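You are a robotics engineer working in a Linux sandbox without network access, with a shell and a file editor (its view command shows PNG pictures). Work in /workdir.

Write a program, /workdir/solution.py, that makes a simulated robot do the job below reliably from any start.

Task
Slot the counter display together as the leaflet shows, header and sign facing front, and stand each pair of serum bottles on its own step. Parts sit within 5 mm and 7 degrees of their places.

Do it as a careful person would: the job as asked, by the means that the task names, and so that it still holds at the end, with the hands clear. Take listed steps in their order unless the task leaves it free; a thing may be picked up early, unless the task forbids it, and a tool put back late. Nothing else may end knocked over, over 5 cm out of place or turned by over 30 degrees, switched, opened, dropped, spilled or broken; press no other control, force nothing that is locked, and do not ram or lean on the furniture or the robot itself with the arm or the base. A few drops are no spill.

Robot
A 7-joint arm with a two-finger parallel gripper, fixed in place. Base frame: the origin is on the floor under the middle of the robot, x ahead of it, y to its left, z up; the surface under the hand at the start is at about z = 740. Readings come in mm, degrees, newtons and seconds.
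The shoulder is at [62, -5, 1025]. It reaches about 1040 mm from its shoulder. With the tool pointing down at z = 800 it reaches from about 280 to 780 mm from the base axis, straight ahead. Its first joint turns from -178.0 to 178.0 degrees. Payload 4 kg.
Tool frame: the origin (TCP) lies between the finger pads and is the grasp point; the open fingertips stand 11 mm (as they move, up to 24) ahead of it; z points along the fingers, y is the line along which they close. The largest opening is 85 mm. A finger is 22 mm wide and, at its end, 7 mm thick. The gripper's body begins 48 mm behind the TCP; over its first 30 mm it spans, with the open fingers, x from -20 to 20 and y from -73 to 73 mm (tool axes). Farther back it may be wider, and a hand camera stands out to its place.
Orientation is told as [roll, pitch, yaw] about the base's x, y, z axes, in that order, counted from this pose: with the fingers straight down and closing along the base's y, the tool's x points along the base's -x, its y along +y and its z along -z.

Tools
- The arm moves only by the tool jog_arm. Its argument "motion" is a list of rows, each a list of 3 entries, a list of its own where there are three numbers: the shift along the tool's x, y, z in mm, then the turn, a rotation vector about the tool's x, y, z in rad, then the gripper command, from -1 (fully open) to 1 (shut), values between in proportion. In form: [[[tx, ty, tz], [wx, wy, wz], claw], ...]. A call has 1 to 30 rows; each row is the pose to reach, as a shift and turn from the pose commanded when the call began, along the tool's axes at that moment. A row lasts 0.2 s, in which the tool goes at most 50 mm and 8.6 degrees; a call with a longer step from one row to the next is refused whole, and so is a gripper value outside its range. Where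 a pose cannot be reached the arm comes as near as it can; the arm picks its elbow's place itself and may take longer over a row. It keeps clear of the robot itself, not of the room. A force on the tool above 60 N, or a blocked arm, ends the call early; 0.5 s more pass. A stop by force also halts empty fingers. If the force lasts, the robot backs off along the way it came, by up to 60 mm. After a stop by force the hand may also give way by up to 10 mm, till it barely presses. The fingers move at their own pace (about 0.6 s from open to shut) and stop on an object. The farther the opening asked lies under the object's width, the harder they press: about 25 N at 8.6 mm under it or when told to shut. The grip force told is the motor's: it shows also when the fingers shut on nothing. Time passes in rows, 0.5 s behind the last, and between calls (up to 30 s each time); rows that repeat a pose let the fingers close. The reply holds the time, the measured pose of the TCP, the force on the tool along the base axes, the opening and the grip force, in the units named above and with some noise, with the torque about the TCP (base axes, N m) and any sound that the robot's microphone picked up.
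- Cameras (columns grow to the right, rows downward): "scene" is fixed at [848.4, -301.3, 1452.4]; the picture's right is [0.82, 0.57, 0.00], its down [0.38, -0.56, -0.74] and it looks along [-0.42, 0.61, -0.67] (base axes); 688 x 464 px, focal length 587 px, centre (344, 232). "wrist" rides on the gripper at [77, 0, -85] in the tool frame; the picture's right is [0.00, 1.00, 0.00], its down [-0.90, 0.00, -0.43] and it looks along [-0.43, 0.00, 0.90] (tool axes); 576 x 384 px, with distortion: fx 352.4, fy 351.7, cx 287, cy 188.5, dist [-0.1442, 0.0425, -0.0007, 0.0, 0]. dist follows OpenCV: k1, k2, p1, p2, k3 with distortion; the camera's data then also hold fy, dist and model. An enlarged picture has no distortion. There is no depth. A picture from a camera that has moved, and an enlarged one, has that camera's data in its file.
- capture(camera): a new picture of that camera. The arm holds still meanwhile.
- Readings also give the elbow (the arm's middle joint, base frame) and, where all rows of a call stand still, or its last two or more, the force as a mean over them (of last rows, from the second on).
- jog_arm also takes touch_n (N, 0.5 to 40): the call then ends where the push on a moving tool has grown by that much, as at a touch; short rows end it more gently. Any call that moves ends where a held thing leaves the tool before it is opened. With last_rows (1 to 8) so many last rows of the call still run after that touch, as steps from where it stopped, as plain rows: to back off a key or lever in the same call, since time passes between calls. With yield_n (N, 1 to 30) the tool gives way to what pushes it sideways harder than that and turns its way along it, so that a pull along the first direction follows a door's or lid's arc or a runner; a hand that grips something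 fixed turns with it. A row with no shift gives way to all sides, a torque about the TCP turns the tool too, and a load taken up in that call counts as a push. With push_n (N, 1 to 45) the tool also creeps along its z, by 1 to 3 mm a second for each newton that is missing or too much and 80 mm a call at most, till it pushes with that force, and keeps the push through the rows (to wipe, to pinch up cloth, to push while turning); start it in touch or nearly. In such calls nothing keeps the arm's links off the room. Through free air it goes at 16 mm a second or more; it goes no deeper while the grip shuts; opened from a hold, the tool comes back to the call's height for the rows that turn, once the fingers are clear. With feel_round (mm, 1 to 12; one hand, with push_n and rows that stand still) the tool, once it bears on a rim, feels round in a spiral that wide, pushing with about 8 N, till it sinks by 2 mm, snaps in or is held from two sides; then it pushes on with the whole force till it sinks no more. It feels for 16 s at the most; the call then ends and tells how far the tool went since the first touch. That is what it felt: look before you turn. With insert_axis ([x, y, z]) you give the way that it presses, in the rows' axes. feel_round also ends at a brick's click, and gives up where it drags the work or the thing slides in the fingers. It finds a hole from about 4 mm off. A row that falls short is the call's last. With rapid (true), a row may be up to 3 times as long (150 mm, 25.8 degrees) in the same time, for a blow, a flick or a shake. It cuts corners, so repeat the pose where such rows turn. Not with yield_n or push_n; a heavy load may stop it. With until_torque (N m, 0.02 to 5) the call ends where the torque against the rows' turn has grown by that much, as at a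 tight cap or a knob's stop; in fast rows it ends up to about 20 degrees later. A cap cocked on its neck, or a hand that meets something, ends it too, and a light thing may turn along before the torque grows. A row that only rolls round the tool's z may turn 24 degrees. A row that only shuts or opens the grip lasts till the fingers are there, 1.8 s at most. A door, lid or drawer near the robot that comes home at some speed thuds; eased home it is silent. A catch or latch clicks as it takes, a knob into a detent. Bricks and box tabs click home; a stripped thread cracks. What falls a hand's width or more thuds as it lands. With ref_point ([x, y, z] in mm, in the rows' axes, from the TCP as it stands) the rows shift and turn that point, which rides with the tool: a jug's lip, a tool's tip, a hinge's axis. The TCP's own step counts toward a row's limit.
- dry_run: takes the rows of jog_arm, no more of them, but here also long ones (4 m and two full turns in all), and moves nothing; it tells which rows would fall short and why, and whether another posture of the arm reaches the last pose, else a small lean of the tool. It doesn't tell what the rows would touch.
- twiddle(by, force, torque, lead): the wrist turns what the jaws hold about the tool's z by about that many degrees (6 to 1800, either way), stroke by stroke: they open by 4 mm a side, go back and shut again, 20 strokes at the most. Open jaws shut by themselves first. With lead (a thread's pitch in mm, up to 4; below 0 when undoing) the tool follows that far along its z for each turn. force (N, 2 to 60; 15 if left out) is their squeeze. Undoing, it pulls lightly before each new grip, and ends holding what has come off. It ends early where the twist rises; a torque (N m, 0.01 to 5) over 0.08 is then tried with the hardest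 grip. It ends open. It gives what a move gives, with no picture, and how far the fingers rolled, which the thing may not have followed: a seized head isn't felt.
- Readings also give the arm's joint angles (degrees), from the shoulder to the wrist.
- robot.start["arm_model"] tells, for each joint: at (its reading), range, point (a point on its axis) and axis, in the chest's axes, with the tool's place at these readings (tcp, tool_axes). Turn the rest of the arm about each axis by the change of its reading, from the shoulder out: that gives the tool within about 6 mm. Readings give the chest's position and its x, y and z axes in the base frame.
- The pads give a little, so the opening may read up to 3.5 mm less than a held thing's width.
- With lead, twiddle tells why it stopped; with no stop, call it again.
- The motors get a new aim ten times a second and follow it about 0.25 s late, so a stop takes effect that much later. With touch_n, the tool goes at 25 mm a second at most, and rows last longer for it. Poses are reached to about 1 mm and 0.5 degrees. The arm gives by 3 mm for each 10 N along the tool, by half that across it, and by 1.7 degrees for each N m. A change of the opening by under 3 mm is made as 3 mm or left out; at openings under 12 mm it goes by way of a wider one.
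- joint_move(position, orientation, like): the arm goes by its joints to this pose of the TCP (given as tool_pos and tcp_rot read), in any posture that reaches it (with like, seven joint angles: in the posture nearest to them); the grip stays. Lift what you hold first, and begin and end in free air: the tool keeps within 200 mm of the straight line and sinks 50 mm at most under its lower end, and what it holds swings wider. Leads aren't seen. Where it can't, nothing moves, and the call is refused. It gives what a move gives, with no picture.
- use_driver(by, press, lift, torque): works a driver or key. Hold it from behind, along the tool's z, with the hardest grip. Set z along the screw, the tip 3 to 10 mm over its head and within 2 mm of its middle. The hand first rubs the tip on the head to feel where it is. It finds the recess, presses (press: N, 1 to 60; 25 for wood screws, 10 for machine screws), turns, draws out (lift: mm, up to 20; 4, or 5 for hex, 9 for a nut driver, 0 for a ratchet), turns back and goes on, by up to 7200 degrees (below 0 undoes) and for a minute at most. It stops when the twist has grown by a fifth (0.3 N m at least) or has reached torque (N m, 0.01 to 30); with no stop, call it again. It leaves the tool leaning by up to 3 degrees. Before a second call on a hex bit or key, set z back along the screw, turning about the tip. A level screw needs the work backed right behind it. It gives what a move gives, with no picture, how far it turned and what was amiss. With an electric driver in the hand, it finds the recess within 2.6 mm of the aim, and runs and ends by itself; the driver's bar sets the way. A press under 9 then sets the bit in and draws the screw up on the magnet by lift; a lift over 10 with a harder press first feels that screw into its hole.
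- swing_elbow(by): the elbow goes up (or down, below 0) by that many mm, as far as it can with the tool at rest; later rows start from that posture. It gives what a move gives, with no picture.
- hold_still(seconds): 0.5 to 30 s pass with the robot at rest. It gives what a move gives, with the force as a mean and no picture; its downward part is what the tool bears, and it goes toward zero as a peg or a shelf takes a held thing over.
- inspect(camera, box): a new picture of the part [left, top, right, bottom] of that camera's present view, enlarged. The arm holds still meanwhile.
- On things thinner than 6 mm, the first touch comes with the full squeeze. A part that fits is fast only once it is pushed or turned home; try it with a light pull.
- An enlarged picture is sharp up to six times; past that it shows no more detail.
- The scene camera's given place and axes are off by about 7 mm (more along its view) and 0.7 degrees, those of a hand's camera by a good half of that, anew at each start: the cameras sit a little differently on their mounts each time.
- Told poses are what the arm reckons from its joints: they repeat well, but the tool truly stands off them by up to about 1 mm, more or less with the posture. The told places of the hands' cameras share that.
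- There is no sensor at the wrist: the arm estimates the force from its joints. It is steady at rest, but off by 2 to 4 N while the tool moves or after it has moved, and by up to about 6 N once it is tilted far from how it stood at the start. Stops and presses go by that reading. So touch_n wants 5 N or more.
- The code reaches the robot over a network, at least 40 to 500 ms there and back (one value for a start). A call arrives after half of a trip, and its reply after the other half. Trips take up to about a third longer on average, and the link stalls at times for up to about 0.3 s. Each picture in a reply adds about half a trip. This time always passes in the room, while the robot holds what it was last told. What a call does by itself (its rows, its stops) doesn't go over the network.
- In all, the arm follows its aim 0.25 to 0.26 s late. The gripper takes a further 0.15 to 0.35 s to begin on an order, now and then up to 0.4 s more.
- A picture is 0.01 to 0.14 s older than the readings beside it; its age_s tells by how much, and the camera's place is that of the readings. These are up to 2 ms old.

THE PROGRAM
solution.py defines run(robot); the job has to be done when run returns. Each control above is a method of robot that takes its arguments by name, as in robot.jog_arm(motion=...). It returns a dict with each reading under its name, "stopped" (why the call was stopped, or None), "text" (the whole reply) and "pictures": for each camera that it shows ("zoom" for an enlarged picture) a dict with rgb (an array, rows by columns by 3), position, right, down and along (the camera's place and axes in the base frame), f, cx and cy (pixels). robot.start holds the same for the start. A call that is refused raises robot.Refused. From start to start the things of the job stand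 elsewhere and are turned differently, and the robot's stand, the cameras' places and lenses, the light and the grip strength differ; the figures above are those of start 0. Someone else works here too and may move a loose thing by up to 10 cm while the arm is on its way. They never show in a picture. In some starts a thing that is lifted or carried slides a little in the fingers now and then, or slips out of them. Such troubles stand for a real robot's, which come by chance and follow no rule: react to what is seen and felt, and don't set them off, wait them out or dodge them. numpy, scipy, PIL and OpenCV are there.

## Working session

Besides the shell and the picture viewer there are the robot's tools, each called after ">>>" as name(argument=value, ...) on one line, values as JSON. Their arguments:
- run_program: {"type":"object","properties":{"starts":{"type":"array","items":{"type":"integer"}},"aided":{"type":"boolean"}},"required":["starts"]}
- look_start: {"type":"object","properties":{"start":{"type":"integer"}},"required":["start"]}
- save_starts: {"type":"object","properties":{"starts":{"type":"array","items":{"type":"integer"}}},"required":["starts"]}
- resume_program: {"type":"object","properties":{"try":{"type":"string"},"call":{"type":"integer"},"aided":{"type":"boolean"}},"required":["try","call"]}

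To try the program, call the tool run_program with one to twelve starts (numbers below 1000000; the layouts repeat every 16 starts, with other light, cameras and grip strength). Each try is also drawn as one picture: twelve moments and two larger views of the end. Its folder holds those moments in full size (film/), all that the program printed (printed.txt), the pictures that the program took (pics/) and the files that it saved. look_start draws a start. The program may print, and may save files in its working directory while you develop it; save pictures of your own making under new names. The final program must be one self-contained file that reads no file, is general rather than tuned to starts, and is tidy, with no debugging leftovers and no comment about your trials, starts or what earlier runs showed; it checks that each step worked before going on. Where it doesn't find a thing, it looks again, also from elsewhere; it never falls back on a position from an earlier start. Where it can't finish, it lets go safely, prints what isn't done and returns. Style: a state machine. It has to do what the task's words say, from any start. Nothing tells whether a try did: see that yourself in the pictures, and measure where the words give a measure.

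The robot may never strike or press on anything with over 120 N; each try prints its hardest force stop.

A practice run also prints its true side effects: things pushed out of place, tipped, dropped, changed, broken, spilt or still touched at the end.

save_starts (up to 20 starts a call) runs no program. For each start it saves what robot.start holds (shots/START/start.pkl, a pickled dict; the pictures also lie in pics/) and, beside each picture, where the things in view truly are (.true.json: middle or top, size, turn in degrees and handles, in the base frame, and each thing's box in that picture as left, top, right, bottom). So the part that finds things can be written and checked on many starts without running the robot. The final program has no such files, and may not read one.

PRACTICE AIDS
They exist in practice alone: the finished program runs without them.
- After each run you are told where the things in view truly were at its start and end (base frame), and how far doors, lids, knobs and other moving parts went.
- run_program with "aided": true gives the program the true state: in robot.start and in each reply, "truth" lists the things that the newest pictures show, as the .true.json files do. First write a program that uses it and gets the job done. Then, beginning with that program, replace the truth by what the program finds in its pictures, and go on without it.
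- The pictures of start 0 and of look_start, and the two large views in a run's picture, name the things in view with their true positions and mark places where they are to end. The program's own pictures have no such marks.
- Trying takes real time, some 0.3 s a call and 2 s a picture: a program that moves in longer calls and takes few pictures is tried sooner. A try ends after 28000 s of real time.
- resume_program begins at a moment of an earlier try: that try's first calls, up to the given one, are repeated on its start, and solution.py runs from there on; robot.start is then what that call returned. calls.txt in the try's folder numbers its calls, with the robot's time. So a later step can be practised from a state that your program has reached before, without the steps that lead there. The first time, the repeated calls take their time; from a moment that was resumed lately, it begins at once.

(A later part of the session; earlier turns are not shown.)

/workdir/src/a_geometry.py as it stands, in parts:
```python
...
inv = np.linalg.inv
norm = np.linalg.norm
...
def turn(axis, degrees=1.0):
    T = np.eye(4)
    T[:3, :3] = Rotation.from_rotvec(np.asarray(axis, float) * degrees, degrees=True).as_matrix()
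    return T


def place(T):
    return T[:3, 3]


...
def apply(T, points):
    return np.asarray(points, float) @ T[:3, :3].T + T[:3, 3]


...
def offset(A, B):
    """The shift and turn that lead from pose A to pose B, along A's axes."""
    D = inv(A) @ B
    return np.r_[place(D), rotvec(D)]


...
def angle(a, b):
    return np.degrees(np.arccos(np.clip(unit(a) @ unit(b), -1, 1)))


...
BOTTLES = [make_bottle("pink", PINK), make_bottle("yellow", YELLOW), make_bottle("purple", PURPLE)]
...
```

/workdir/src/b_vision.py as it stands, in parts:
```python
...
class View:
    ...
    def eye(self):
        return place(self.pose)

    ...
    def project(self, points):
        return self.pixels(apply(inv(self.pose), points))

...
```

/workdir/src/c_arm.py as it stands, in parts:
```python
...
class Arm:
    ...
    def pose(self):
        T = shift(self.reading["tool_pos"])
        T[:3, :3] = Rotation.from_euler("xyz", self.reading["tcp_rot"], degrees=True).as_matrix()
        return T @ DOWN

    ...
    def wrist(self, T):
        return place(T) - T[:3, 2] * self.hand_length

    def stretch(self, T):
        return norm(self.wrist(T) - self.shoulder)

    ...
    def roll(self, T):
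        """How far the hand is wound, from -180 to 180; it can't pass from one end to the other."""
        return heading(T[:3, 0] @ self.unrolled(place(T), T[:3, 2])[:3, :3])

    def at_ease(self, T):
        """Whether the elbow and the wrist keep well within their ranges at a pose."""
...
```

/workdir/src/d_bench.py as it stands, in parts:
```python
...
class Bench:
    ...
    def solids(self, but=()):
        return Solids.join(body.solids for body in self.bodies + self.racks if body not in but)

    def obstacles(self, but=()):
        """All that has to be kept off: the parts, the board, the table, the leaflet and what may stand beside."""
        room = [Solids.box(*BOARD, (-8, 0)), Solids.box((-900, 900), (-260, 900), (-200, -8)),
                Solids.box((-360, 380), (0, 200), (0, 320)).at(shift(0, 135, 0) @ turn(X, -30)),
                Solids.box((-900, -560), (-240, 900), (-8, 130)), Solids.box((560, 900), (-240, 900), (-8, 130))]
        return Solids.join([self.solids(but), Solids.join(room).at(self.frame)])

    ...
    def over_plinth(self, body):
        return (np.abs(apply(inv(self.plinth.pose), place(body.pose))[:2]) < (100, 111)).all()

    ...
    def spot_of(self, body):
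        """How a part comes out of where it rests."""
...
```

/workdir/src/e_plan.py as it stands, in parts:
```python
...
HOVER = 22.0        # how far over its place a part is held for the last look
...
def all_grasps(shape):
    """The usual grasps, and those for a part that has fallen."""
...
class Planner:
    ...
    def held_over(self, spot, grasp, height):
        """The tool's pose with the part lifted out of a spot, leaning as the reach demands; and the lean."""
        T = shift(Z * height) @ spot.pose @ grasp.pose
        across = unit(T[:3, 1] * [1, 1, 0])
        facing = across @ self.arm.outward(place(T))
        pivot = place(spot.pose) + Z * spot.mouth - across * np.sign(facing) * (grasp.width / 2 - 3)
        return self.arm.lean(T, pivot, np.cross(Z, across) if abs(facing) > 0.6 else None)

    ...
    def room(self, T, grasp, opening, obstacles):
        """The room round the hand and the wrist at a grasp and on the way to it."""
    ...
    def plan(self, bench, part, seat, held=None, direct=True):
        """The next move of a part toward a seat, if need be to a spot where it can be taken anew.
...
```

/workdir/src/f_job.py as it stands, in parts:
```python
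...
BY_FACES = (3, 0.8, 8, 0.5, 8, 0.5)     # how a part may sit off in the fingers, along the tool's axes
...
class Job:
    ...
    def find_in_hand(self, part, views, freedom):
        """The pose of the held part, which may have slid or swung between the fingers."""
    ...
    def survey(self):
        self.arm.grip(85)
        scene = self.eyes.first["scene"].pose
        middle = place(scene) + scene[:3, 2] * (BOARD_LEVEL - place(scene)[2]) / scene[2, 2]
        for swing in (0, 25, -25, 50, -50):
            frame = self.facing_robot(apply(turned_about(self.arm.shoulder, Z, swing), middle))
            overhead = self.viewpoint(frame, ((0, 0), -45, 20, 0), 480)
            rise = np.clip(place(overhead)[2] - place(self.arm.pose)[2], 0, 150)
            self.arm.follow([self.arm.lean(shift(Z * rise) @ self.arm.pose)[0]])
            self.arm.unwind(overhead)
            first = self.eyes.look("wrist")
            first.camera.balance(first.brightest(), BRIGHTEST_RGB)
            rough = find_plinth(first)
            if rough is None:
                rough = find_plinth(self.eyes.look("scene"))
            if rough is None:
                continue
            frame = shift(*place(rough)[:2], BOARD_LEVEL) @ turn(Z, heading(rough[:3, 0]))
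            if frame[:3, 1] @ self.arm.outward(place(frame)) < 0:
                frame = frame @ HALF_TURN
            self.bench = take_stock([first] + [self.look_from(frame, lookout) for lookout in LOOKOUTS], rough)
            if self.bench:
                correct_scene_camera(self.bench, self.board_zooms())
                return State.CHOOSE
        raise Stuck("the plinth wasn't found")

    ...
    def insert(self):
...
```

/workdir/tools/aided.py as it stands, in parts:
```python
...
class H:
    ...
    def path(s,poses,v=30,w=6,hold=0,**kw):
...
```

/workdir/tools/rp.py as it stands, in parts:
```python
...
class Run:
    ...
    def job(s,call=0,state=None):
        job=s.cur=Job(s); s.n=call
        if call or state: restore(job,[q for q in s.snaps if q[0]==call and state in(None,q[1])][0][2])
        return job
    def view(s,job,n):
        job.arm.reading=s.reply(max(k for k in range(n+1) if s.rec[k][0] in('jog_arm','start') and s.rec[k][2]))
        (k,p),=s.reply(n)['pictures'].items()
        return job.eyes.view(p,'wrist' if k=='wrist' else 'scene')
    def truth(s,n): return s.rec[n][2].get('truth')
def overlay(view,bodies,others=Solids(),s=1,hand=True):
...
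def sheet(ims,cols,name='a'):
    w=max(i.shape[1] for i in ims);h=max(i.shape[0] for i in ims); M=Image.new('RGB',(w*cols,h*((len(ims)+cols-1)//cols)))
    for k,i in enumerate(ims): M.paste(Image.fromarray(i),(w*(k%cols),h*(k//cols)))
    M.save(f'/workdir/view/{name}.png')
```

```bash
cd /workdir && python tools/lg.py 020 26 | cut -c1-190 | grep -v "carry>EXC\|recover>search"
```

```text
== 020_start0 layout 0 782s The display stands complete.
   front step      DROP front step share 0.92 at [ 22. -56. 141.]
   front step   84 164s search>choose missing [] step(21.1 -53.7 81.4)t13 err(-1.4 0.6 -1.9) tilt 0/0 cpu19
   middle step     DROP middle step share 0.23 at [251. -10. 109.]
   middle step  133 246s search>choose missing []  err(-1.2 0.5 -1.6) tilt 0/0 cpu17
   top step        DROP top step share 0.19 at [251.  69.  95.]
   top step     182 329s search>choose missing []  err(-1.3 0.9 -1.9) tilt 0/0 cpu16
   left purple     DROP left purple bottle share 0.15 at [ -33. -166.  100.]
   left purple  256 461s search>choose missing []  err(-1.5 0.6 -1.6) tilt 0/0
   right yellow    DROP right yellow bottle share 0.15 at [ 200. -164.  100.]
   right yellow 353 589s search>choose missing []  err(-1.3 0.8 -1.9) tilt 0/0
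   sign            DROP sign share 0.89 at [ -2. -98. 128.]
   sign         450 723s search>choose missing [] sign(-1.5 -95.0 33.9)t8 err(-1.0 -0.1 -1.6) tilt 0/0 cpu14
== 020_start1 layout 1 676s Stopped: too many grasps of the middle step
Not done: right side, left side, middle step, top step, header, left purple bottle, right purple bottle, left yellow bottle, right yellow bottle, left pink 
   right side   33 93s aim>insert slip(-0.6 2.1 4.5 -0.3 -0.6 -0.2) fit 1138/0.96 err(2.9 -1.2 1.0) tilt 1/1 | base fit 1482/0.98 err(1.8 -1.0 -1.0) tilt 0/0
   top step        DROP top step share 0.80 at [ 82.  59. 200.]
   top step     132 309s search>choose missing ['step'] side(61.4 10.5 82.1)t6 side(-78.8 11.0 81.3)t6 step(-6.0 -50.5 59.0)t0 step(-9.2 1.9 88.8)t0 err(1.7 -1.7 -0.9) tilt 0/0 cpu53
   middle step  173 380s verify>choose misfit(-6.8 0.2 1.4) 0.1 fit 981/1.00 err(0.6 -1.3 -0.6) tilt 0/0
   middle step  197 416s verify>choose misfit(-6.7 0.9 1.5) 0.1 fit 963/0.99 err(1.3 -1.7 -0.3) tilt 0/0
   middle step  221 452s verify>choose misfit(-6.8 1.0 1.5) 0.1 fit 960/0.99 err(1.2 -1.2 -0.6) tilt 0/0
   middle step  245 489s verify>choose misfit(-6.7 0.7 1.5) 0.2 fit 976/0.99 err(1.4 -0.5 -0.5) tilt 0/0
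   middle step  269 525s verify>choose misfit(-6.7 0.6 1.5) 0.1 fit 967/1.00 err(1.6 -1.3 -0.6) tilt 0/0
   middle step  293 561s verify>choose misfit(-6.5 0.7 1.5) 0.2 fit 972/1.00 err(1.6 -1.2 -0.7) tilt 0/0
   middle step  308 583s aim>insert slip(0.5 1.1 11.3 0.8 -1.2 -0.1) fit 818/0.95 err(1.5 -1.4 -1.0) tilt 1/1 | base fit 2110/0.97 err(1.4 -1.1 -1.2) tilt 0/0
   middle step  317 598s verify>choose misfit(-6.7 0.7 1.5) 0.2 fit 1003/0.99 err(1.3 -0.9 -0.6) tilt 0/0
   middle step  341 634s verify>choose misfit(-6.7 0.1 1.5) 0.1 fit 970/1.00 err(1.1 -1.5 -0.5) tilt 0/0
   middle step  365 670s verify>choose misfit(-6.8 1.1 1.5) 0.1 fit 958/0.99 err(1.4 -1.2 -0.6) tilt 0/0
   middle step  371 676s grasp>EXC w 62.4
== 020_start3 layout 3 693s Stopped: too many looks for a way to take the right purple bottle
Not done: right purple bottle, left yellow bottle, right yellow bottle, left pink bottle, right pink bottle, sign
   front step      DROP front step share 0.61 at [117. -71. 186.]
   front step   84 145s search>choose missing [] side(64.4 9.0 82.5)t4 step(106.9 -79.5 47.9)t80 err(-0.3 -1.7 -1.0) tilt 0/0 cpu18
   front step   117 189s choose>approach front step cost 10.1 to '' lean 0.0 0.0 tilt 46 45 w30 at(310.0 -170.0 92.0)t90 cpu9
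   front step   158 284s aim>carry slip(20.2 -0.2 0.2 -0.0 -5.1 0.2) fit 552/0.45 err(36.9 -0.9 2.6) tilt 5/6 | base fit 1776/0.98 err(-0.8 -0.7 -1.1) tilt 0/0
   front step   161 287s aim>carry slip(9.2 -0.4 6.7 0.0 -0.3 0.1) fit 466/0.52 err(25.3 -0.3 -1.2) tilt 0/1 | base fit 1170/0.95 err(-0.4 -0.9 -1.2) tilt 0/0 cpu10
   front step   164 304s aim>insert slip(22.3 0.6 15.5 0.3 0.9 0.1) fit 557/0.97 err(0.5 -0.9 -1.2) tilt 89/89 | base fit 0/0.00 err(-0.4 -0.9 -1.2) tilt 0/0
   top step     239 417s aim>insert slip(-3.3 -0.6 4.5 0.2 1.4 0.0) fit 735/0.96 err(-0.0 -0.7 -0.4) tilt 2/2 | base fit 1880/0.95 err(-0.7 -0.7 -0.3) tilt 0/0
   header       263 450s aim>insert slip(-3.2 -0.8 4.0 -0.1 0.3 -0.2) fit 675/0.86 err(-0.6 -0.9 -1.1) tilt 8/8 | base fit 1652/0.93 err(0.2 -1.0 -0.7) tilt 0/0
   left purple     DROP left purple bottle share 0.68 at [ 56. -60. 209.]
   left purple     ! 289 None ['heard: thud'] F [-0.4, -0.5, 1.3] w 32.4
   left purple  291 497s search>choose missing [] purp(56.7 -62.7 107.2)t1 yell(238.7 -175.8 14.0)t90 err(-0.9 -1.9 -0.9) tilt 0/0 cpu12
   left purple  313 527s aim>insert slip(2.5 -0.7 5.1 0.6 0.4 -0.0) fit 492/0.46 err(-2.5 1.3 -5.8) tilt 1/1 | base fit 2500/0.94 err(-0.1 -0.8 -1.0) tilt 0/0
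   left purple  322 536s verify>search misfit(-0.7 -1.3 1.4) 0.0 fit 511/0.19 err(25.9 19.2 14.3) tilt 0/90
   left purple  324 552s search>choose missing [] yell(238.5 -175.7 14.1)t90 purp(-57.7 29.5 146.6)t90 err(-0.5 -1.6 -0.8) tilt 0/0 cpu11
   right purple    DROP right purple bottle share 0.16 at [ -33. -168.  100.]
   right purple 375 639s search>choose missing [] yell(238.7 -175.8 13.9)t90 purp(25.8 -188.7 12.7)t90 err(-0.5 -1.7 -1.1) tilt 0/0
   right purple 384 639s choose>search 
   right purple 384 658s search>choose missing [] yell(238.6 -175.8 14.5)t90 purp(25.9 -188.7 13.4)t90 err(-0.6 -1.7 -0.6) tilt 0/0
   right purple 393 658s choose>search 
   right purple 393 675s search>choose missing [] sign(-313.5 -84.9 19.3)t1 yell(238.7 -175.8 14.5)t90 purp(25.9 -188.8 13.4)t90 err(-0.6 -1.8 -0.6) tilt 0/0
== 020_start5 layout 5 428 Stopped: too many stopped moves
Not done: left pink bottle, right pink bottle, sign
   front step      DROP front step share 0.30 at [225. -78. 125.]
   front step      ! 83 None ['heard: thud'] F [-0.4, 0.7, -1.0] w 50.0
   front step   85 141s search>choose missing []  err(1.7 -0.3 -0.3) tilt 0/0 cpu18
   middle step     DROP middle step share 0.14 at [251.  -9.  66.]
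   middle step  134 221s search>choose missing []  err(1.7 -0.1 -0.2) tilt 0/0 cpu17
   left yellow     DROP left yellow bottle share 0.23 at [  26. -166.  113.]
   left yellow  279 424s search>choose missing []  err(2.2 0.0 0.2) tilt 0/0
   left yellow     ! 301 stopped in row 9: the held thing left the tool; the commanded pose is  ['heard: thud'] F [-1.4, 0.3, -0.9] w 0.0
   left yellow  303 465s search>choose missing [] yell(4.1 -90.5 59.1)t1 err(2.0 -0.2 0.1) tilt 0/0 cpu8
   left pink bo    ! 373 stopped in row 4: the held thing left the tool; the commanded pose is  [] F [-0.3, 1.2, 0.3] w 0.0
   left pink bo 375 561s search>choose missing [] pink(-112.5 -127.9 13.4)t90 err(1.9 -0.2 -0.0) tilt 0/0
   left pink bo 384 561s choose>approach left pink bottle cost 6.4 to '' lean 0.0 0.0 tilt 12 80 w26 at(-5.0 -185.0 34.0)t0 cpu9
   left pink bo 398 613s recover>carry 
   left pink bo 402 625s recover>carry 
== 020_start8 layout 8 432s Stopped: too many looks for the plinth
Not done: right side, left side, middle step, top step, header, left purple bottle, right purple bottle, left yellow bottle, right yellow bottle, left pink bottl
   front step      DROP front step share 0.48 at [180. -79. 140.]
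   front step      ! 82 None ['heard: thud'] F [0.9, 0.0, -0.3] w 50.2
   front step   84 180s search>choose missing [] step(181.4 -76.7 28.5)t9 err(-0.5 2.1 -0.9) tilt 0/0 cpu17
   middle step     DROP middle step share 0.64 at [138.  -4. 170.]
   middle step  133 282s search>choose missing [] side(-63.9 12.0 81.1)t5 step(3.0 -50.4 58.8)t0 step(144.3 0.9 67.5)t25 side(76.4 11.0 81.7)t6 err(-0.2 2.0 -0.9) tilt 0/0 cpu28
   middle step  155 344s aim>carry slip(-1.1 -1.6 -0.2 0.3 -0.0 0.0) fit 716/0.94 err(-0.5 46.8 -175.0) tilt 0/1 | base fit 2225/0.27 err(0.8 1.3 -1.2) tilt 0/0
   middle step  162 360s aim>carry slip(-0.6 0.0 -0.0 -0.1 0.0 -0.1) fit 719/0.95 err(126.9 53.8 90.1) tilt 0/29 | base fit 2238/0.28 err(0.8 1.3 -1.2) tilt 0/0
   middle step  169 380s aim>carry slip(0.4 0.1 0.8 -0.4 -0.4 0.0) fit 719/0.95 err(127.5 56.0 89.3) tilt 0/29 | base fit 2226/0.26 err(0.8 1.3 -1.2) tilt 0/0
   middle step  176 400s aim>carry slip(0.3 -0.0 -0.4 0.2 0.2 0.0) fit 716/0.94 err(126.1 56.6 90.9) tilt 1/29 | base fit 2254/0.26 err(0.8 1.3 -1.2) tilt 0/0
   middle step  183 420s aim>carry slip(-0.0 0.3 -0.4 0.2 -0.1 0.1) fit 720/0.95 err(125.8 56.2 90.6) tilt 0/29 | base fit 2254/0.25 err(0.8 1.3 -1.2) tilt 0/0
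   middle step  190 432s aim>EXC slip(-0.6 -0.3 0.2 -0.0 -0.0 -0.0) fit 720/0.95 err(-0.1 1.4 -0.8) tilt 0/0 | base fit 2231/0.25 err(0.8 1.3 -1.2) tilt 0/0
== 020_start13 layout 13 613s Stopped: too many looks for a way to take the right purple bottle
Not done: right purple bottle, left yellow bottle, right yellow bottle, left pink bottle, right pink bottle, sign
   top step        DROP top step share 0.16 at [251.  69.  98.]
   top step     132 255s search>choose missing []  err(-0.2 0.4 -0.4) tilt 0/0 cpu16
   right purple    DROP right purple bottle share 0.97 at [ 32.  55. 205.]
   right purple 230 455s search>choose missing ['purple bottle']  err(-0.5 0.4 -1.0) tilt 0/0 cpu22
   right purple 249 455s choose>search 
   right purple 249 508s search>choose missing ['purple bottle']  err(-0.5 0.5 -0.7) tilt 0/0 cpu22
   right purple 268 508s choose>search 
   right purple 268 561s search>choose missing ['purple bottle']  err(-0.6 0.3 -0.9) tilt 0/0 cpu24
   right purple 287 561s choose>search 
   right purple 287 613s search>choose missing ['purple bottle']  err(-0.5 0.4 -0.8) tilt 0/0 cpu22
   right purple 306 613s choose>EXC 
```

```bash
cd /workdir && cat > /tmp/t3.py <<'E'
import sys; sys.path.insert(0,'tools')
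from rp import *
r=Run('020_start3'); job=r.job(384,'choose'); b=job.bench; P=job.planner
for p in b.parts:
    if not b.over_plinth(p): print(p.shape.name, apply(inv(b.frame),place(p.pose)), (inv(b.frame)@p.pose)[:3,2])
print('shoulder',apply(inv(b.frame),job.arm.shoulder))
part=[p for p in b.parts if p.shape is BOTTLES[2] and not b.over_plinth(p)][0]
src=b.spot_of(part); ob=b.obstacles([part])
for g in all_grasps(part.shape)[::2]:
    out=[]
    for tw in part.shape.twins:
        T=src.pose@tw@g.pose
        if T[2,2]<.1 and abs(T[2,1])<.3:
            way=replace(src,pose=src.pose@tw); top,lean=P.held_over(way,g,3)
            out.append(f"t{angle(T[:3,2],-Z):.0f} l{lean:.0f} e{int(job.arm.at_ease(top))} r{P.room(T,g,g.opening,ob):.0f}")
    print(round(angle(g.pose[:3,2],-Z)),np.round(place(g.pose)),out)
ims=[overlay(r.view(job,n),[],hand=False) for n in range(376,385) if r.rec[n][0]=='capture']
ims+=[overlay(r.view(job,n),[],hand=False) for n in (314,315,323,324) if r.rec[n][0] in('inspect',)]
sheet(ims,3)
E
python /tmp/t3.py; sed -n '/front step cost 10/,/top step cost/p' runs/020_start3/log.txt | cut -c1-170
```

```text
sign [-315.41  -84.17   19.14] [-0.02 -0.01  1.  ]
pink bottle [  83.9  -167.62   32.89] [-0.01 -0.    1.  ]
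pink bottle [-124.75 -158.21   31.71] [-0.01 -0.    1.  ]
yellow bottle [  20.93 -154.86   32.82] [-0. -0.  1.]
yellow bottle [ 238.7  -175.82   13.95] [ 0.98 -0.22  0.  ]
purple bottle [  25.79 -188.72   12.73] [ 0.94 -0.34  0.01]
shoulder [  88.88 -644.6   276.44]
0 [ 0.  0. 28.] ['t90 l0 e0 r-23', 't90 l0 e1 r-50', 't90 l0 e1 r-70', 't90 l0 e0 r-22']
5 [ 2.  0. 27.] ['t95 l0 e0 r-34', 't85 l0 e1 r-48', 't85 l0 e1 r-66', 't95 l0 e0 r-33']
10 [ 4.  0. 27.] ['t80 l0 e1 r-43', 't80 l0 e1 r-61']
20 [ 8.  0. 26.] ['t70 l0 e1 r-38', 't70 l0 e1 r-41']
30 [10.  0. 16.] ['t60 l0 e1 r-24', 't60 l0 e1 r-22']
40 [13.  0. 14.] ['t50 l0 e1 r-11', 't50 l0 e1 r-7']
50 [16.  0. 11.] ['t40 l0 e1 r-9', 't41 l0 e1 r-8']
60 [18.  0.  8.] ['t30 l0 e1 r-9', 't31 l0 e1 r-9']
70 [19.  0.  5.] ['t21 l0 e1 r-10', 't22 l0 e0 r-9']
80 [20.  0.  2.] ['t12 l0 e1 r-10', 't13 l0 e0 r-10']
90 [21.  0. -2.] ['t6 l0 e1 r-10', 't9 l0 e1 r-9']
100 [20.  0. -6.] ['t12 l0 e1 r-12', 't13 l0 e1 r-10']
110 [19.  0. -9.] ['t21 l0 e1 r-12', 't22 l0 e1 r-10']
120 [ 18.   0. -12.] ['t31 l0 e1 r-13', 't31 l0 e0 r-12']
130 [ 16.   0. -15.] ['t41 l0 e1 r-10', 't41 l0 e0 r-10']
30 [10.  0.  4.] ['t60 l0 e1 r-24', 't60 l0 e1 r-24']
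40 [13.  0.  2.] ['t50 l0 e1 r-12', 't50 l0 e1 r-10']
50 [16.  0. -1.] ['t40 l0 e1 r-11', 't41 l0 e1 r-10']
60 [18.  0. -4.] ['t30 l0 e1 r-12', 't31 l0 e1 r-10']
70 [19.  0. -7.] ['t21 l0 e1 r-12', 't22 l0 e0 r-10']
80 [ 20.   0. -10.] ['t12 l0 e1 r-12', 't13 l0 e0 r-10']
90 [ 21.   0. -14.] ['t6 l0 e1 r-11', 't9 l0 e1 r-11']
100 [ 20.   0. -18.] ['t12 l0 e1 r-11', 't13 l0 e1 r-11']
110 [ 19.   0. -21.] ['t21 l0 e1 r-12', 't22 l0 e1 r-11']
120 [ 18.   0. -24.] ['t31 l0 e1 r-12', 't31 l0 e0 r-12']
130 [ 16.   0. -27.] ['t41 l0 e1 r-11', 't41 l0 e0 r-11']
117 189s choose>approach front step cost 10.1 to '' lean 0.0 0.0 tilt 46 45 w30 at(310.0 -170.0 92.0)t90 cpu9
117 204s approach>grasp  fit 576/1.00 err(0.5 -1.1 -0.6) tilt 79/80
121 213s grasp>carry w 30.0
130 219s aim>insert slip(0.7 -0.1 1.8 0.6 0.6 -0.1) fit 626/0.97 err(0.1 0.3 -0.3) tilt 89/90 | base fit 0/0.00 err(-0.0 -1.3 -1.0) tilt 0/0
132 224s insert>release stops [] left 1.2 F(-3.6 2.2 10.0) probes 7
139 227s verify>choose misfit(0.9 -0.3 0.5) 0.5 fit 826/0.94 err(0.1 -0.1 -1.2) tilt 90/90
141 227s choose>approach front step cost 5.4 to 'front step' lean 0.0 0.0 tilt 60 30 w44
141 255s approach>grasp  fit 946/1.00 err(-0.0 -0.3 -1.2) tilt 90/90
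147 264s grasp>carry w 44.1
158 284s aim>carry slip(20.2 -0.2 0.2 -0.0 -5.1 0.2) fit 552/0.45 err(36.9 -0.9 2.6) tilt 5/6 | base fit 1776/0.98 err(-0.8 -0.7 -1.1) tilt 0/0
161 287s aim>carry slip(9.2 -0.4 6.7 0.0 -0.3 0.1) fit 466/0.52 err(25.3 -0.3 -1.2) tilt 0/1 | base fit 1170/0.95 err(-0.4 -0.9 -1.2) tilt 0/0 cpu10
164 304s aim>insert slip(22.3 0.6 15.5 0.3 0.9 0.1) fit 557/0.97 err(0.5 -0.9 -1.2) tilt 89/89 | base fit 0/0.00 err(-0.4 -0.9 -1.2) tilt 0/0
166 310s insert>release stops [] left 0.8 F(-2.6 3.1 8.7) probes 7
173 313s verify>choose misfit(-0.6 0.0 -0.3) 0.2 fit 743/1.00 err(0.4 -1.1 -1.5) tilt 90/90
175 313s choose>approach front step cost 5.5 to 'front step' lean 0.0 0.0 tilt 60 30 w44
175 321s approach>grasp  fit 762/0.96 err(0.3 -0.8 -1.3) tilt 90/90
180 330s grasp>carry w 44.1
189 337s aim>insert slip(-2.4 -0.4 -1.1 0.2 0.3 -0.1) fit 453/0.98 err(-0.1 -0.6 -0.3) tilt 1/0 | base fit 979/0.94 err(-0.6 -0.9 -0.7) tilt 0/0
191 344s insert>release stops [] left 0.5 F(-3.2 -1.2 5.5) probes 7
198 348s verify>choose misfit(-0.1 -0.9 1.6) 0.3 fit 546/1.00 err(0.3 -0.8 0.0) tilt 0/0
200 348s choose>approach middle step cost 1.6 to 'middle step' lean 0.0 0.0 tilt 0 0 w44
200 358s approach>grasp  fit 1051/1.00 err(0.3 -0.8 -0.8) tilt 0/0
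204 367s grasp>carry w 44.1
214 377s aim>insert slip(-2.2 -1.0 0.3 0.2 0.1 0.0) fit 798/0.94 err(-0.4 -0.7 -0.8) tilt 0/0 | base fit 2094/0.97 err(-1.1 -1.2 -0.7) tilt 0/0
216 385s insert>release stops [] left -0.3 F(0.7 -0.8 5.0) probes 7
223 388s verify>choose misfit(-1.0 -0.7 1.3) 0.3 fit 968/1.00 err(-0.3 -1.0 -0.7) tilt 0/0
225 388s choose>approach top step cost 2.0 to 'top step' lean 0.0 0.25 tilt 10 10 w44
```

View /workdir/view/a.png

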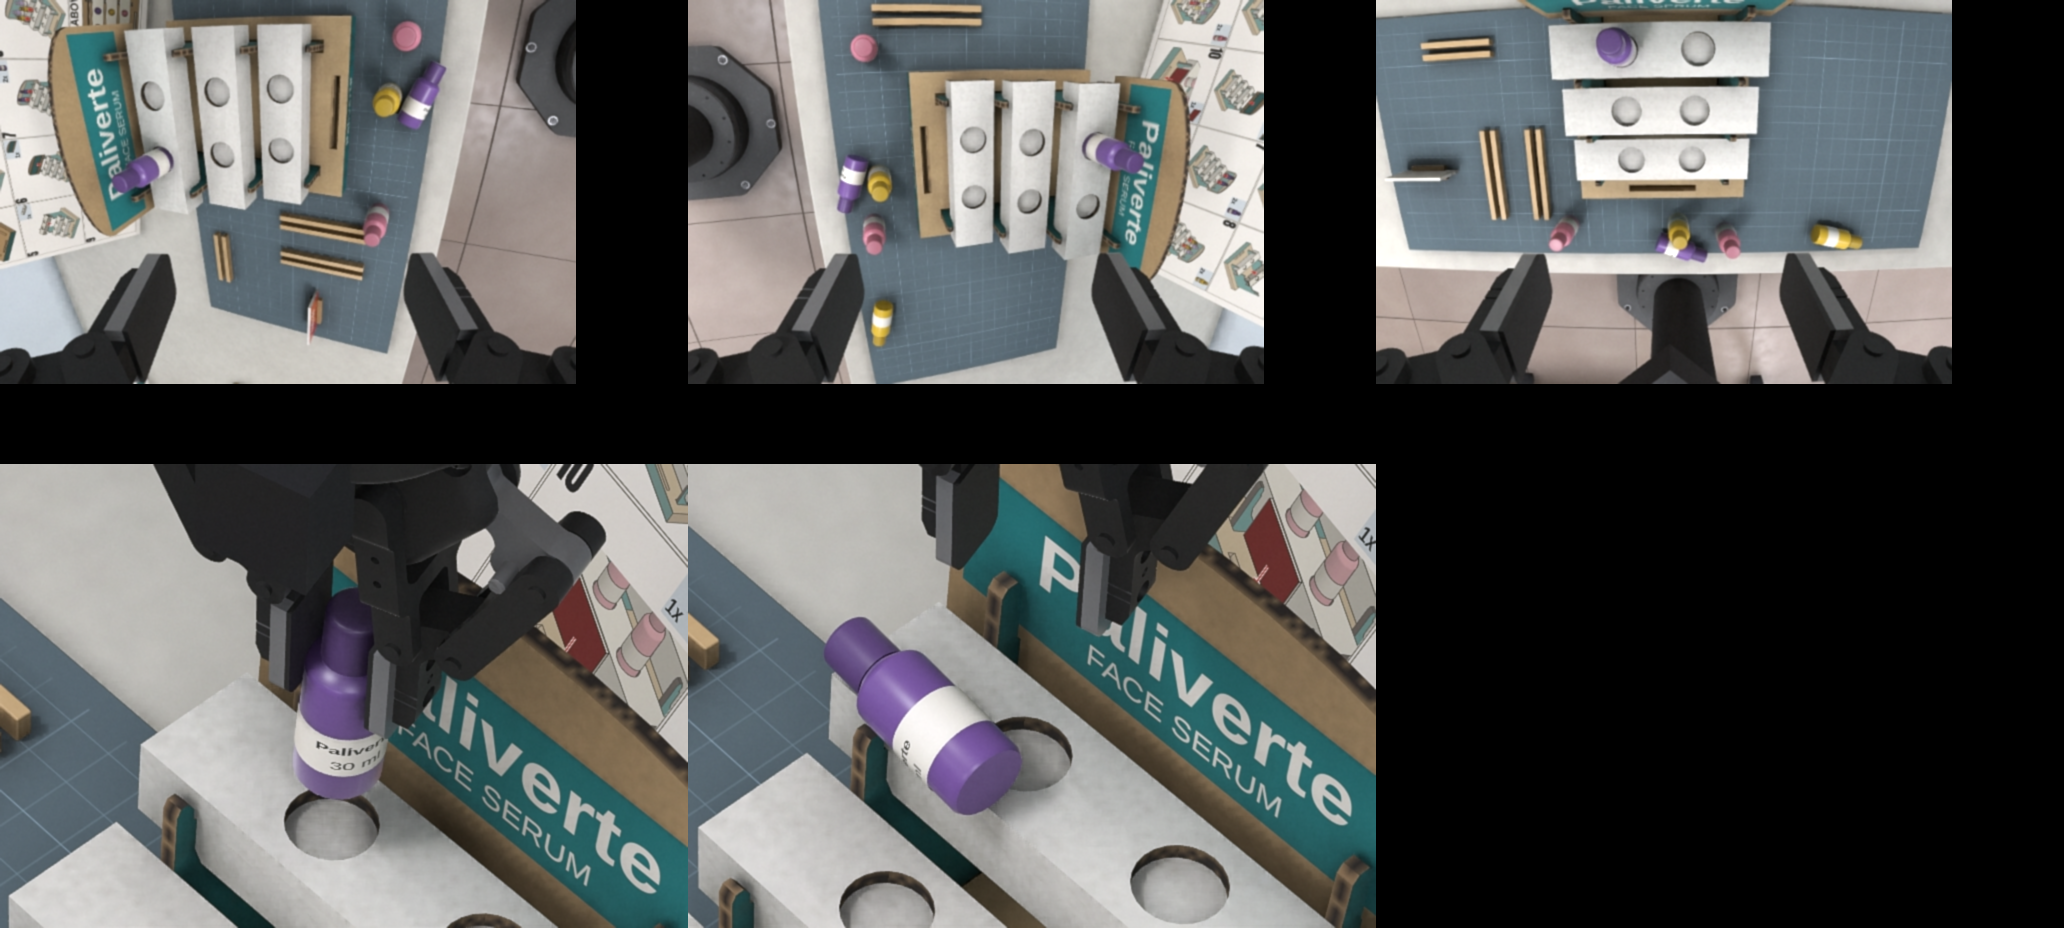

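```bash
cd /workdir && cat > /tmp/t4.py <<'E'
import sys; sys.path.insert(0,'tools')
from rp import *
ims=[]
for name,call in (('020_start3',313),('019_start115',182),('020_start3',158)):
    r=Run(name); job=r.job(call,'aim'); part=job.plan.part; b=job.bench
    views=[r.view(job,n) for n in (call+1,call+2)]
    tool=job.arm.pose; part.pose=tool@inv(job.held.pose)
    tr=min([t for t in r.truth(call+2) if part.shape.name.split()[-1] in t['name']],key=lambda t:norm(t['centre']-place(part.pose)))
    print(name,'prior err',np.round(turn(Z,45)[:3,:3]@(place(part.pose)-tr['centre']),1), 'grasp',offset(np.eye(4),job.held.pose))
    part.pose=job.find_in_hand(part,views,BY_FACES)
    print('  fit err',np.round(turn(Z,45)[:3,:3]@(place(part.pose)-tr['centre']),1))
    for v in views:
        im=overlay(v,[part],b.solids(),s=2)
        c=v.project(place(part.pose))*2; x0=int(np.clip(c[0]-330,0,im.shape[1]-660)); y0=int(np.clip(c[1]-300,0,im.shape[0]-600))
        ims.append(im[y0:y0+600,x0:x0+660])
sheet(ims[0::2]+ims[1::2],3)
for n in range(142,159):
    c=r.rec[n]; print(n,c[0],len(c[1].get('motion',[])),np.round(apply(inv(b.frame),c[2]['tool_pos'])) if 'tool_pos' in c[2] else '',c[2].get('ft_force'),c[2].get('width'),c[2]['stopped'])
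E
python /tmp/t4.py
```

```text
020_start3 prior err [-0.7 -1.4 -0.9] grasp [   2.14    0.     27.48   -0.   -175.     -0.  ]
  fit err [-0.5 -1.7 -2. ]
019_start115 prior err [-0.6 -1.5 -2. ] grasp [   2.14    0.     27.48   -0.   -175.     -0.  ]
  fit err [-0.5  0.5 -6.4]
020_start3 prior err [53.4 -0.6 -8.6] grasp [ 13.73   0.    13.01 173.87   0.    46.59]
  fit err [36.9 -0.9  2.6]
142 jog_arm 4 [ 266. -126.  133.] [-0.5, 0.8, 1.2] 61.5 None
143 jog_arm 30 [ 269. -211.  162.] [-2.1, -0.9, 2.8] 61.5 None
144 jog_arm 30 [ 270. -210.  152.] [-2.4, 0.8, 1.3] 61.5 None
145 jog_arm 12 [ 270. -211.  104.] [-2.6, -0.3, 2.6] 61.5 None
146 capture 0  None None None
147 inspect 0  None None None
148 jog_arm 1 [ 276. -204.   99.] [-1.8, -1.6, 2.4] 61.5 None
149 jog_arm 4 [ 298. -183.   80.] [-3.3, -0.5, 2.9] 61.5 None
150 jog_arm 1 [ 299. -183.   82.] [-2.2, -1.1, 1.8] 61.5 None
151 jog_arm 1 [ 298. -182.   81.] [-2.3, -1.4, 2.6] 61.5 None
152 jog_arm 1 [ 298. -182.   81.] [-2.3, -1.3, 2.6] 61.5 None
153 jog_arm 1 [ 301. -181.   80.] [-3.0, -1.3, 3.5] 61.5 None
154 jog_arm 4 [ 301. -181.   80.] [-3.0, -1.2, 3.4] 44.1 None
155 jog_arm 2 [ 300. -180.   85.] [-2.3, -2.3, -0.3] 44.1 None
156 jog_arm 30 [ 300. -180.  129.] [-1.0, 0.5, 1.5] 44.7 None
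157 jog_arm 30 [-13. -52. 145.] [-2.3, 1.3, 0.3] 44.4 None
158 jog_arm 1 [-13. -52. 133.] [-1.4, 0.7, -0.2] 44.4 None
```

View /workdir/view/a.png

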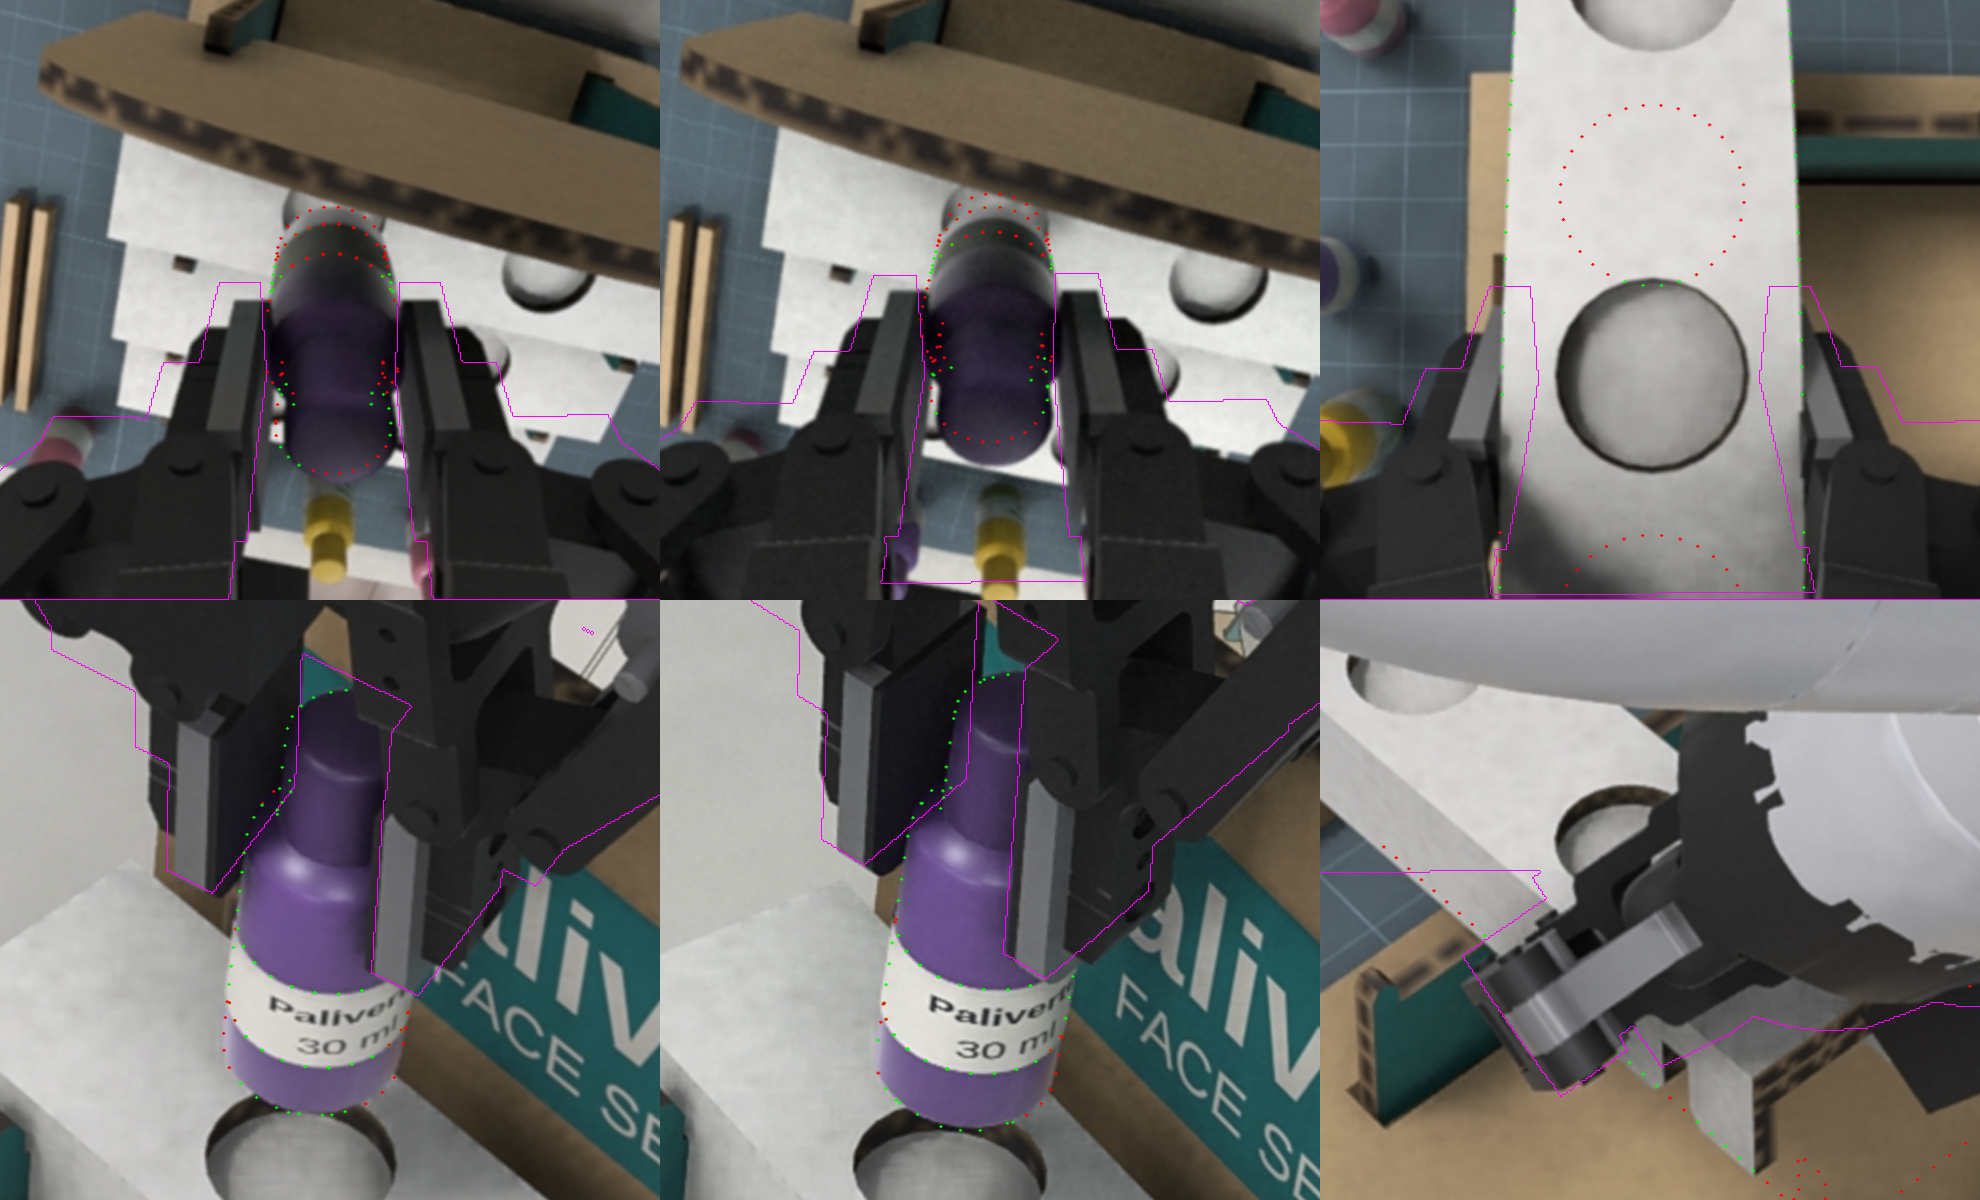

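```bash
cd /workdir && tail -22 runs/020_start5/log.txt | cut -c1-150 | head -12; cat > /tmp/t5.py <<'E'
import sys; sys.path.insert(0,'tools')
from rp import *
r=Run('020_start5'); job=r.job(384,'choose'); b=job.bench
for n in range(392,408):
    c=r.rec[n]
    if c[0]!='jog_arm': continue
    job.arm.reading=c[2]; T=job.arm.pose
    print(n,len(c[1].get('motion',[])),np.round(apply(inv(b.frame),c[2]['tool_pos'])),np.round((inv(b.frame)@T)[:3,2],2),c[2]['joint angles'],round(job.arm.roll(T)),int(job.arm.at_ease(T)),round(job.arm.stretch(T)),c[2]['stopped'],[l[:150] for l in c[2]['text'].split('\n') if not any(l.startswith(k) for k in('clock','tool_pos','tcp_rot','ft_','wrist_t','width','grasp_f','joint','elbow','chest','truth'))][:1])
job=r.job(398,'carry'); t=job.plan.target; T=job.planner.held_over(t,job.held,t.depth+HOVER)[0]
print(np.round(apply(inv(b.frame),place(T))),(inv(b.frame)@T)[:3,:3],job.arm.roll(T),job.arm.stretch(T),job.arm.span,apply(inv(b.frame),job.arm.shoulder),apply(inv(b.frame),job.arm.wrist(T)))
print(r.start['arm_model']['range'])
ims=[]
r=Run('020_start8'); job=r.job(133,'search')
for n in range(134,160):
    if r.rec[n][0] in('capture','inspect'): ims.append(overlay(r.view(job,n),[],hand=False))
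print(len(ims)); sheet(ims[:1]+ims[2:3]+ims[4:9],3)
E
python /tmp/t5.py;  sed -n '/middle step cost/,$p' runs/020_start8/log.txt | cut -c1-170 | head -12
```

```text
372 543s carry>EXC 
373 546s recover>search 
375 561s search>choose missing [] pink(-112.5 -127.9 13.4)t90 err(1.9 -0.2 -0.0) tilt 0/0
384 561s choose>approach left pink bottle cost 6.4 to '' lean 0.0 0.0 tilt 12 80 w26 at(-5.0 -185.0 34.0)t0 cpu9
384 583s approach>grasp  fit 555/0.91 err(1.6 -0.9 -0.1) tilt 90/90
388 592s grasp>carry w 25.9
396 608s carry>EXC 
398 613s recover>carry 
401 620s carry>EXC 
402 625s recover>carry 
405 633s carry>EXC 
406 640s recover>carry 
392 1 [-110. -137.   37.] [ 0.2  -0.08 -0.98] [62.9, 45.5, -1.0, 92.3, 13.0, 51.2, 3.4] -16 1 515 None []
393 1 [-110. -139.   38.] [ 0.19 -0.09 -0.98] [62.5, 45.4, -1.2, 92.4, 12.6, 51.3, 3.6] -16 1 514 None []
394 1 [-109. -137.   33.] [ 0.19 -0.09 -0.98] [62.4, 45.9, -1.1, 92.4, 12.7, 50.8, 3.6] -16 1 514 None []
395 4 [-109. -138.   33.] [ 0.19 -0.09 -0.98] [62.5, 45.9, -1.1, 92.4, 12.7, 50.8, 3.5] -16 1 514 None ['mean force: [-0.13, 1.0, -0.61]']
396 2 [-110. -138.   40.] [ 0.2  -0.08 -0.98] [62.7, 45.1, -1.1, 92.5, 12.9, 51.4, 3.5] -16 1 515 None []
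397 30 [ -51. -171.   70.] [-0.18  0.58 -0.79] [44.3, 33.2, 2.9, 144.3, 22.8, -35.7, 37.3] -60 0 247 None []
398 30 [ -42. -175.   69.] [-0.28  0.61 -0.74] [-3.7, 52.2, -51.7, 144.9, -14.2, -38.4, 174.7] 28 0 237 None ['out of reach, approached as far as the arm can: row 17 (row 17: joint 4, 7 at its end (1 is at the shoulder); short by 2.0 mm and 6.0 degrees)']
399 3 [ -42. -175.   69.] [-0.28  0.61 -0.74] [-3.6, 52.2, -51.7, 144.9, -14.2, -38.4, 174.7] 28 0 237 None ['mean force: [0.72, 1.44, -2.37]']
400 3 [ -42. -175.   99.] [-0.28  0.61 -0.74] [-4.6, 43.5, -52.0, 144.2, -12.3, -30.7, 168.2] -150 0 241 None []
402 30 [ -37. -177.  100.] [-0.29  0.63 -0.72] [-6.7, 44.2, -51.7, 144.9, -7.6, -31.1, 176.2] -163 0 238 None ['out of reach, approached as far as the arm can: row 8 (row 8: joint 4, 7 at its end (1 is at the shoulder); short by 2.0 mm and 3.0 degrees)']
403 3 [ -37. -176.  100.] [-0.3   0.63 -0.72] [-6.8, 44.3, -51.8, 144.8, -7.6, -31.1, 176.2] -163 0 238 None ['mean force: [0.6, 2.09, -0.9]']
404 3 [ -37. -177.  130.] [-0.29  0.63 -0.72] [-9.2, 36.1, -53.2, 143.5, -2.6, -23.1, 167.5] -161 0 245 None []
406 30 [ -30. -178.  130.] [-0.33  0.66 -0.67] [-22.3, 55.6, -74.0, 144.8, -33.9, -33.1, 175.6] -135 0 237 None ['out of reach, approached as far as the arm can: row 6 (row 6: joint 4, 7 at its end (1 is at the shoulder); short by 2.0 mm and 3.0 degrees)']
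407 3 [ -31. -178.  130.] [-0.33  0.66 -0.67] [-22.2, 55.5, -74.0, 144.8, -33.8, -33.2, 175.5] -135 0 236 None ['mean force: [-0.55, 1.14, -1.79]']
117 238s choose>approach middle step cost 1.5 to 'middle step' lean 0.0 0.0 tilt 0 0 w44
117 245s approach>grasp  fit 1021/1.00 err(0.5 2.1 -0.6) tilt 0/0
121 258s grasp>carry w 43.9
   DROP middle step share 0.64 at [138.  -4. 170.]
129 263s carry>EXC 
131 267s recover>search 
133 282s search>choose missing [] side(-63.9 12.0 81.1)t5 step(3.0 -50.4 58.8)t0 step(144.3 0.9 67.5)t25 side(76.4 11.0 81.7)t6 err(-0.2 2.0 -0.9) tilt 0/0 cpu28
142 282s choose>approach middle step cost 2.3 to 'middle step' lean 0.0 0.0 tilt 15 10 w44
142 319s approach>grasp  fit 1040/0.98 err(0.6 2.5 -0.9) tilt 25/25
146 332s grasp>carry w 43.9
155 344s aim>carry slip(-1.1 -1.6 -0.2 0.3 -0.0 0.0) fit 716/0.94 err(-0.5 46.8 -175.0) tilt 0/1 | base fit 2225/0.27 err(0.8 1.3 -1.2) tilt 0/0
162 360s aim>carry slip(-0.6 0.0 -0.0 -0.1 0.0 -0.1) fit 719/0.95 err(126.9 53.8 90.1) tilt 0/29 | base fit 2238/0.28 err(0.8 1.3 -1.2) tilt 0/0Traceback (most recent call last):
  File "/tmp/t5.py", line 9, in <module>
    job=r.job(398,'carry'); t=job.plan.target; T=job.planner.held_over(t,job.held,t.depth+HOVER)[0]
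  File "/workdir/tools/rp.py", line 39, in job
    if call or state: restore(job,[q for q in s.snaps if q[0]==call and state in(None,q[1])][0][2])
                                  ~~~~~~~~~~~~~~~~~~~~~~~~~~~~~~~~~~~~~~~~~~~~~~~~~~~~~~~~~~^^^
IndexError: list index out of range
```

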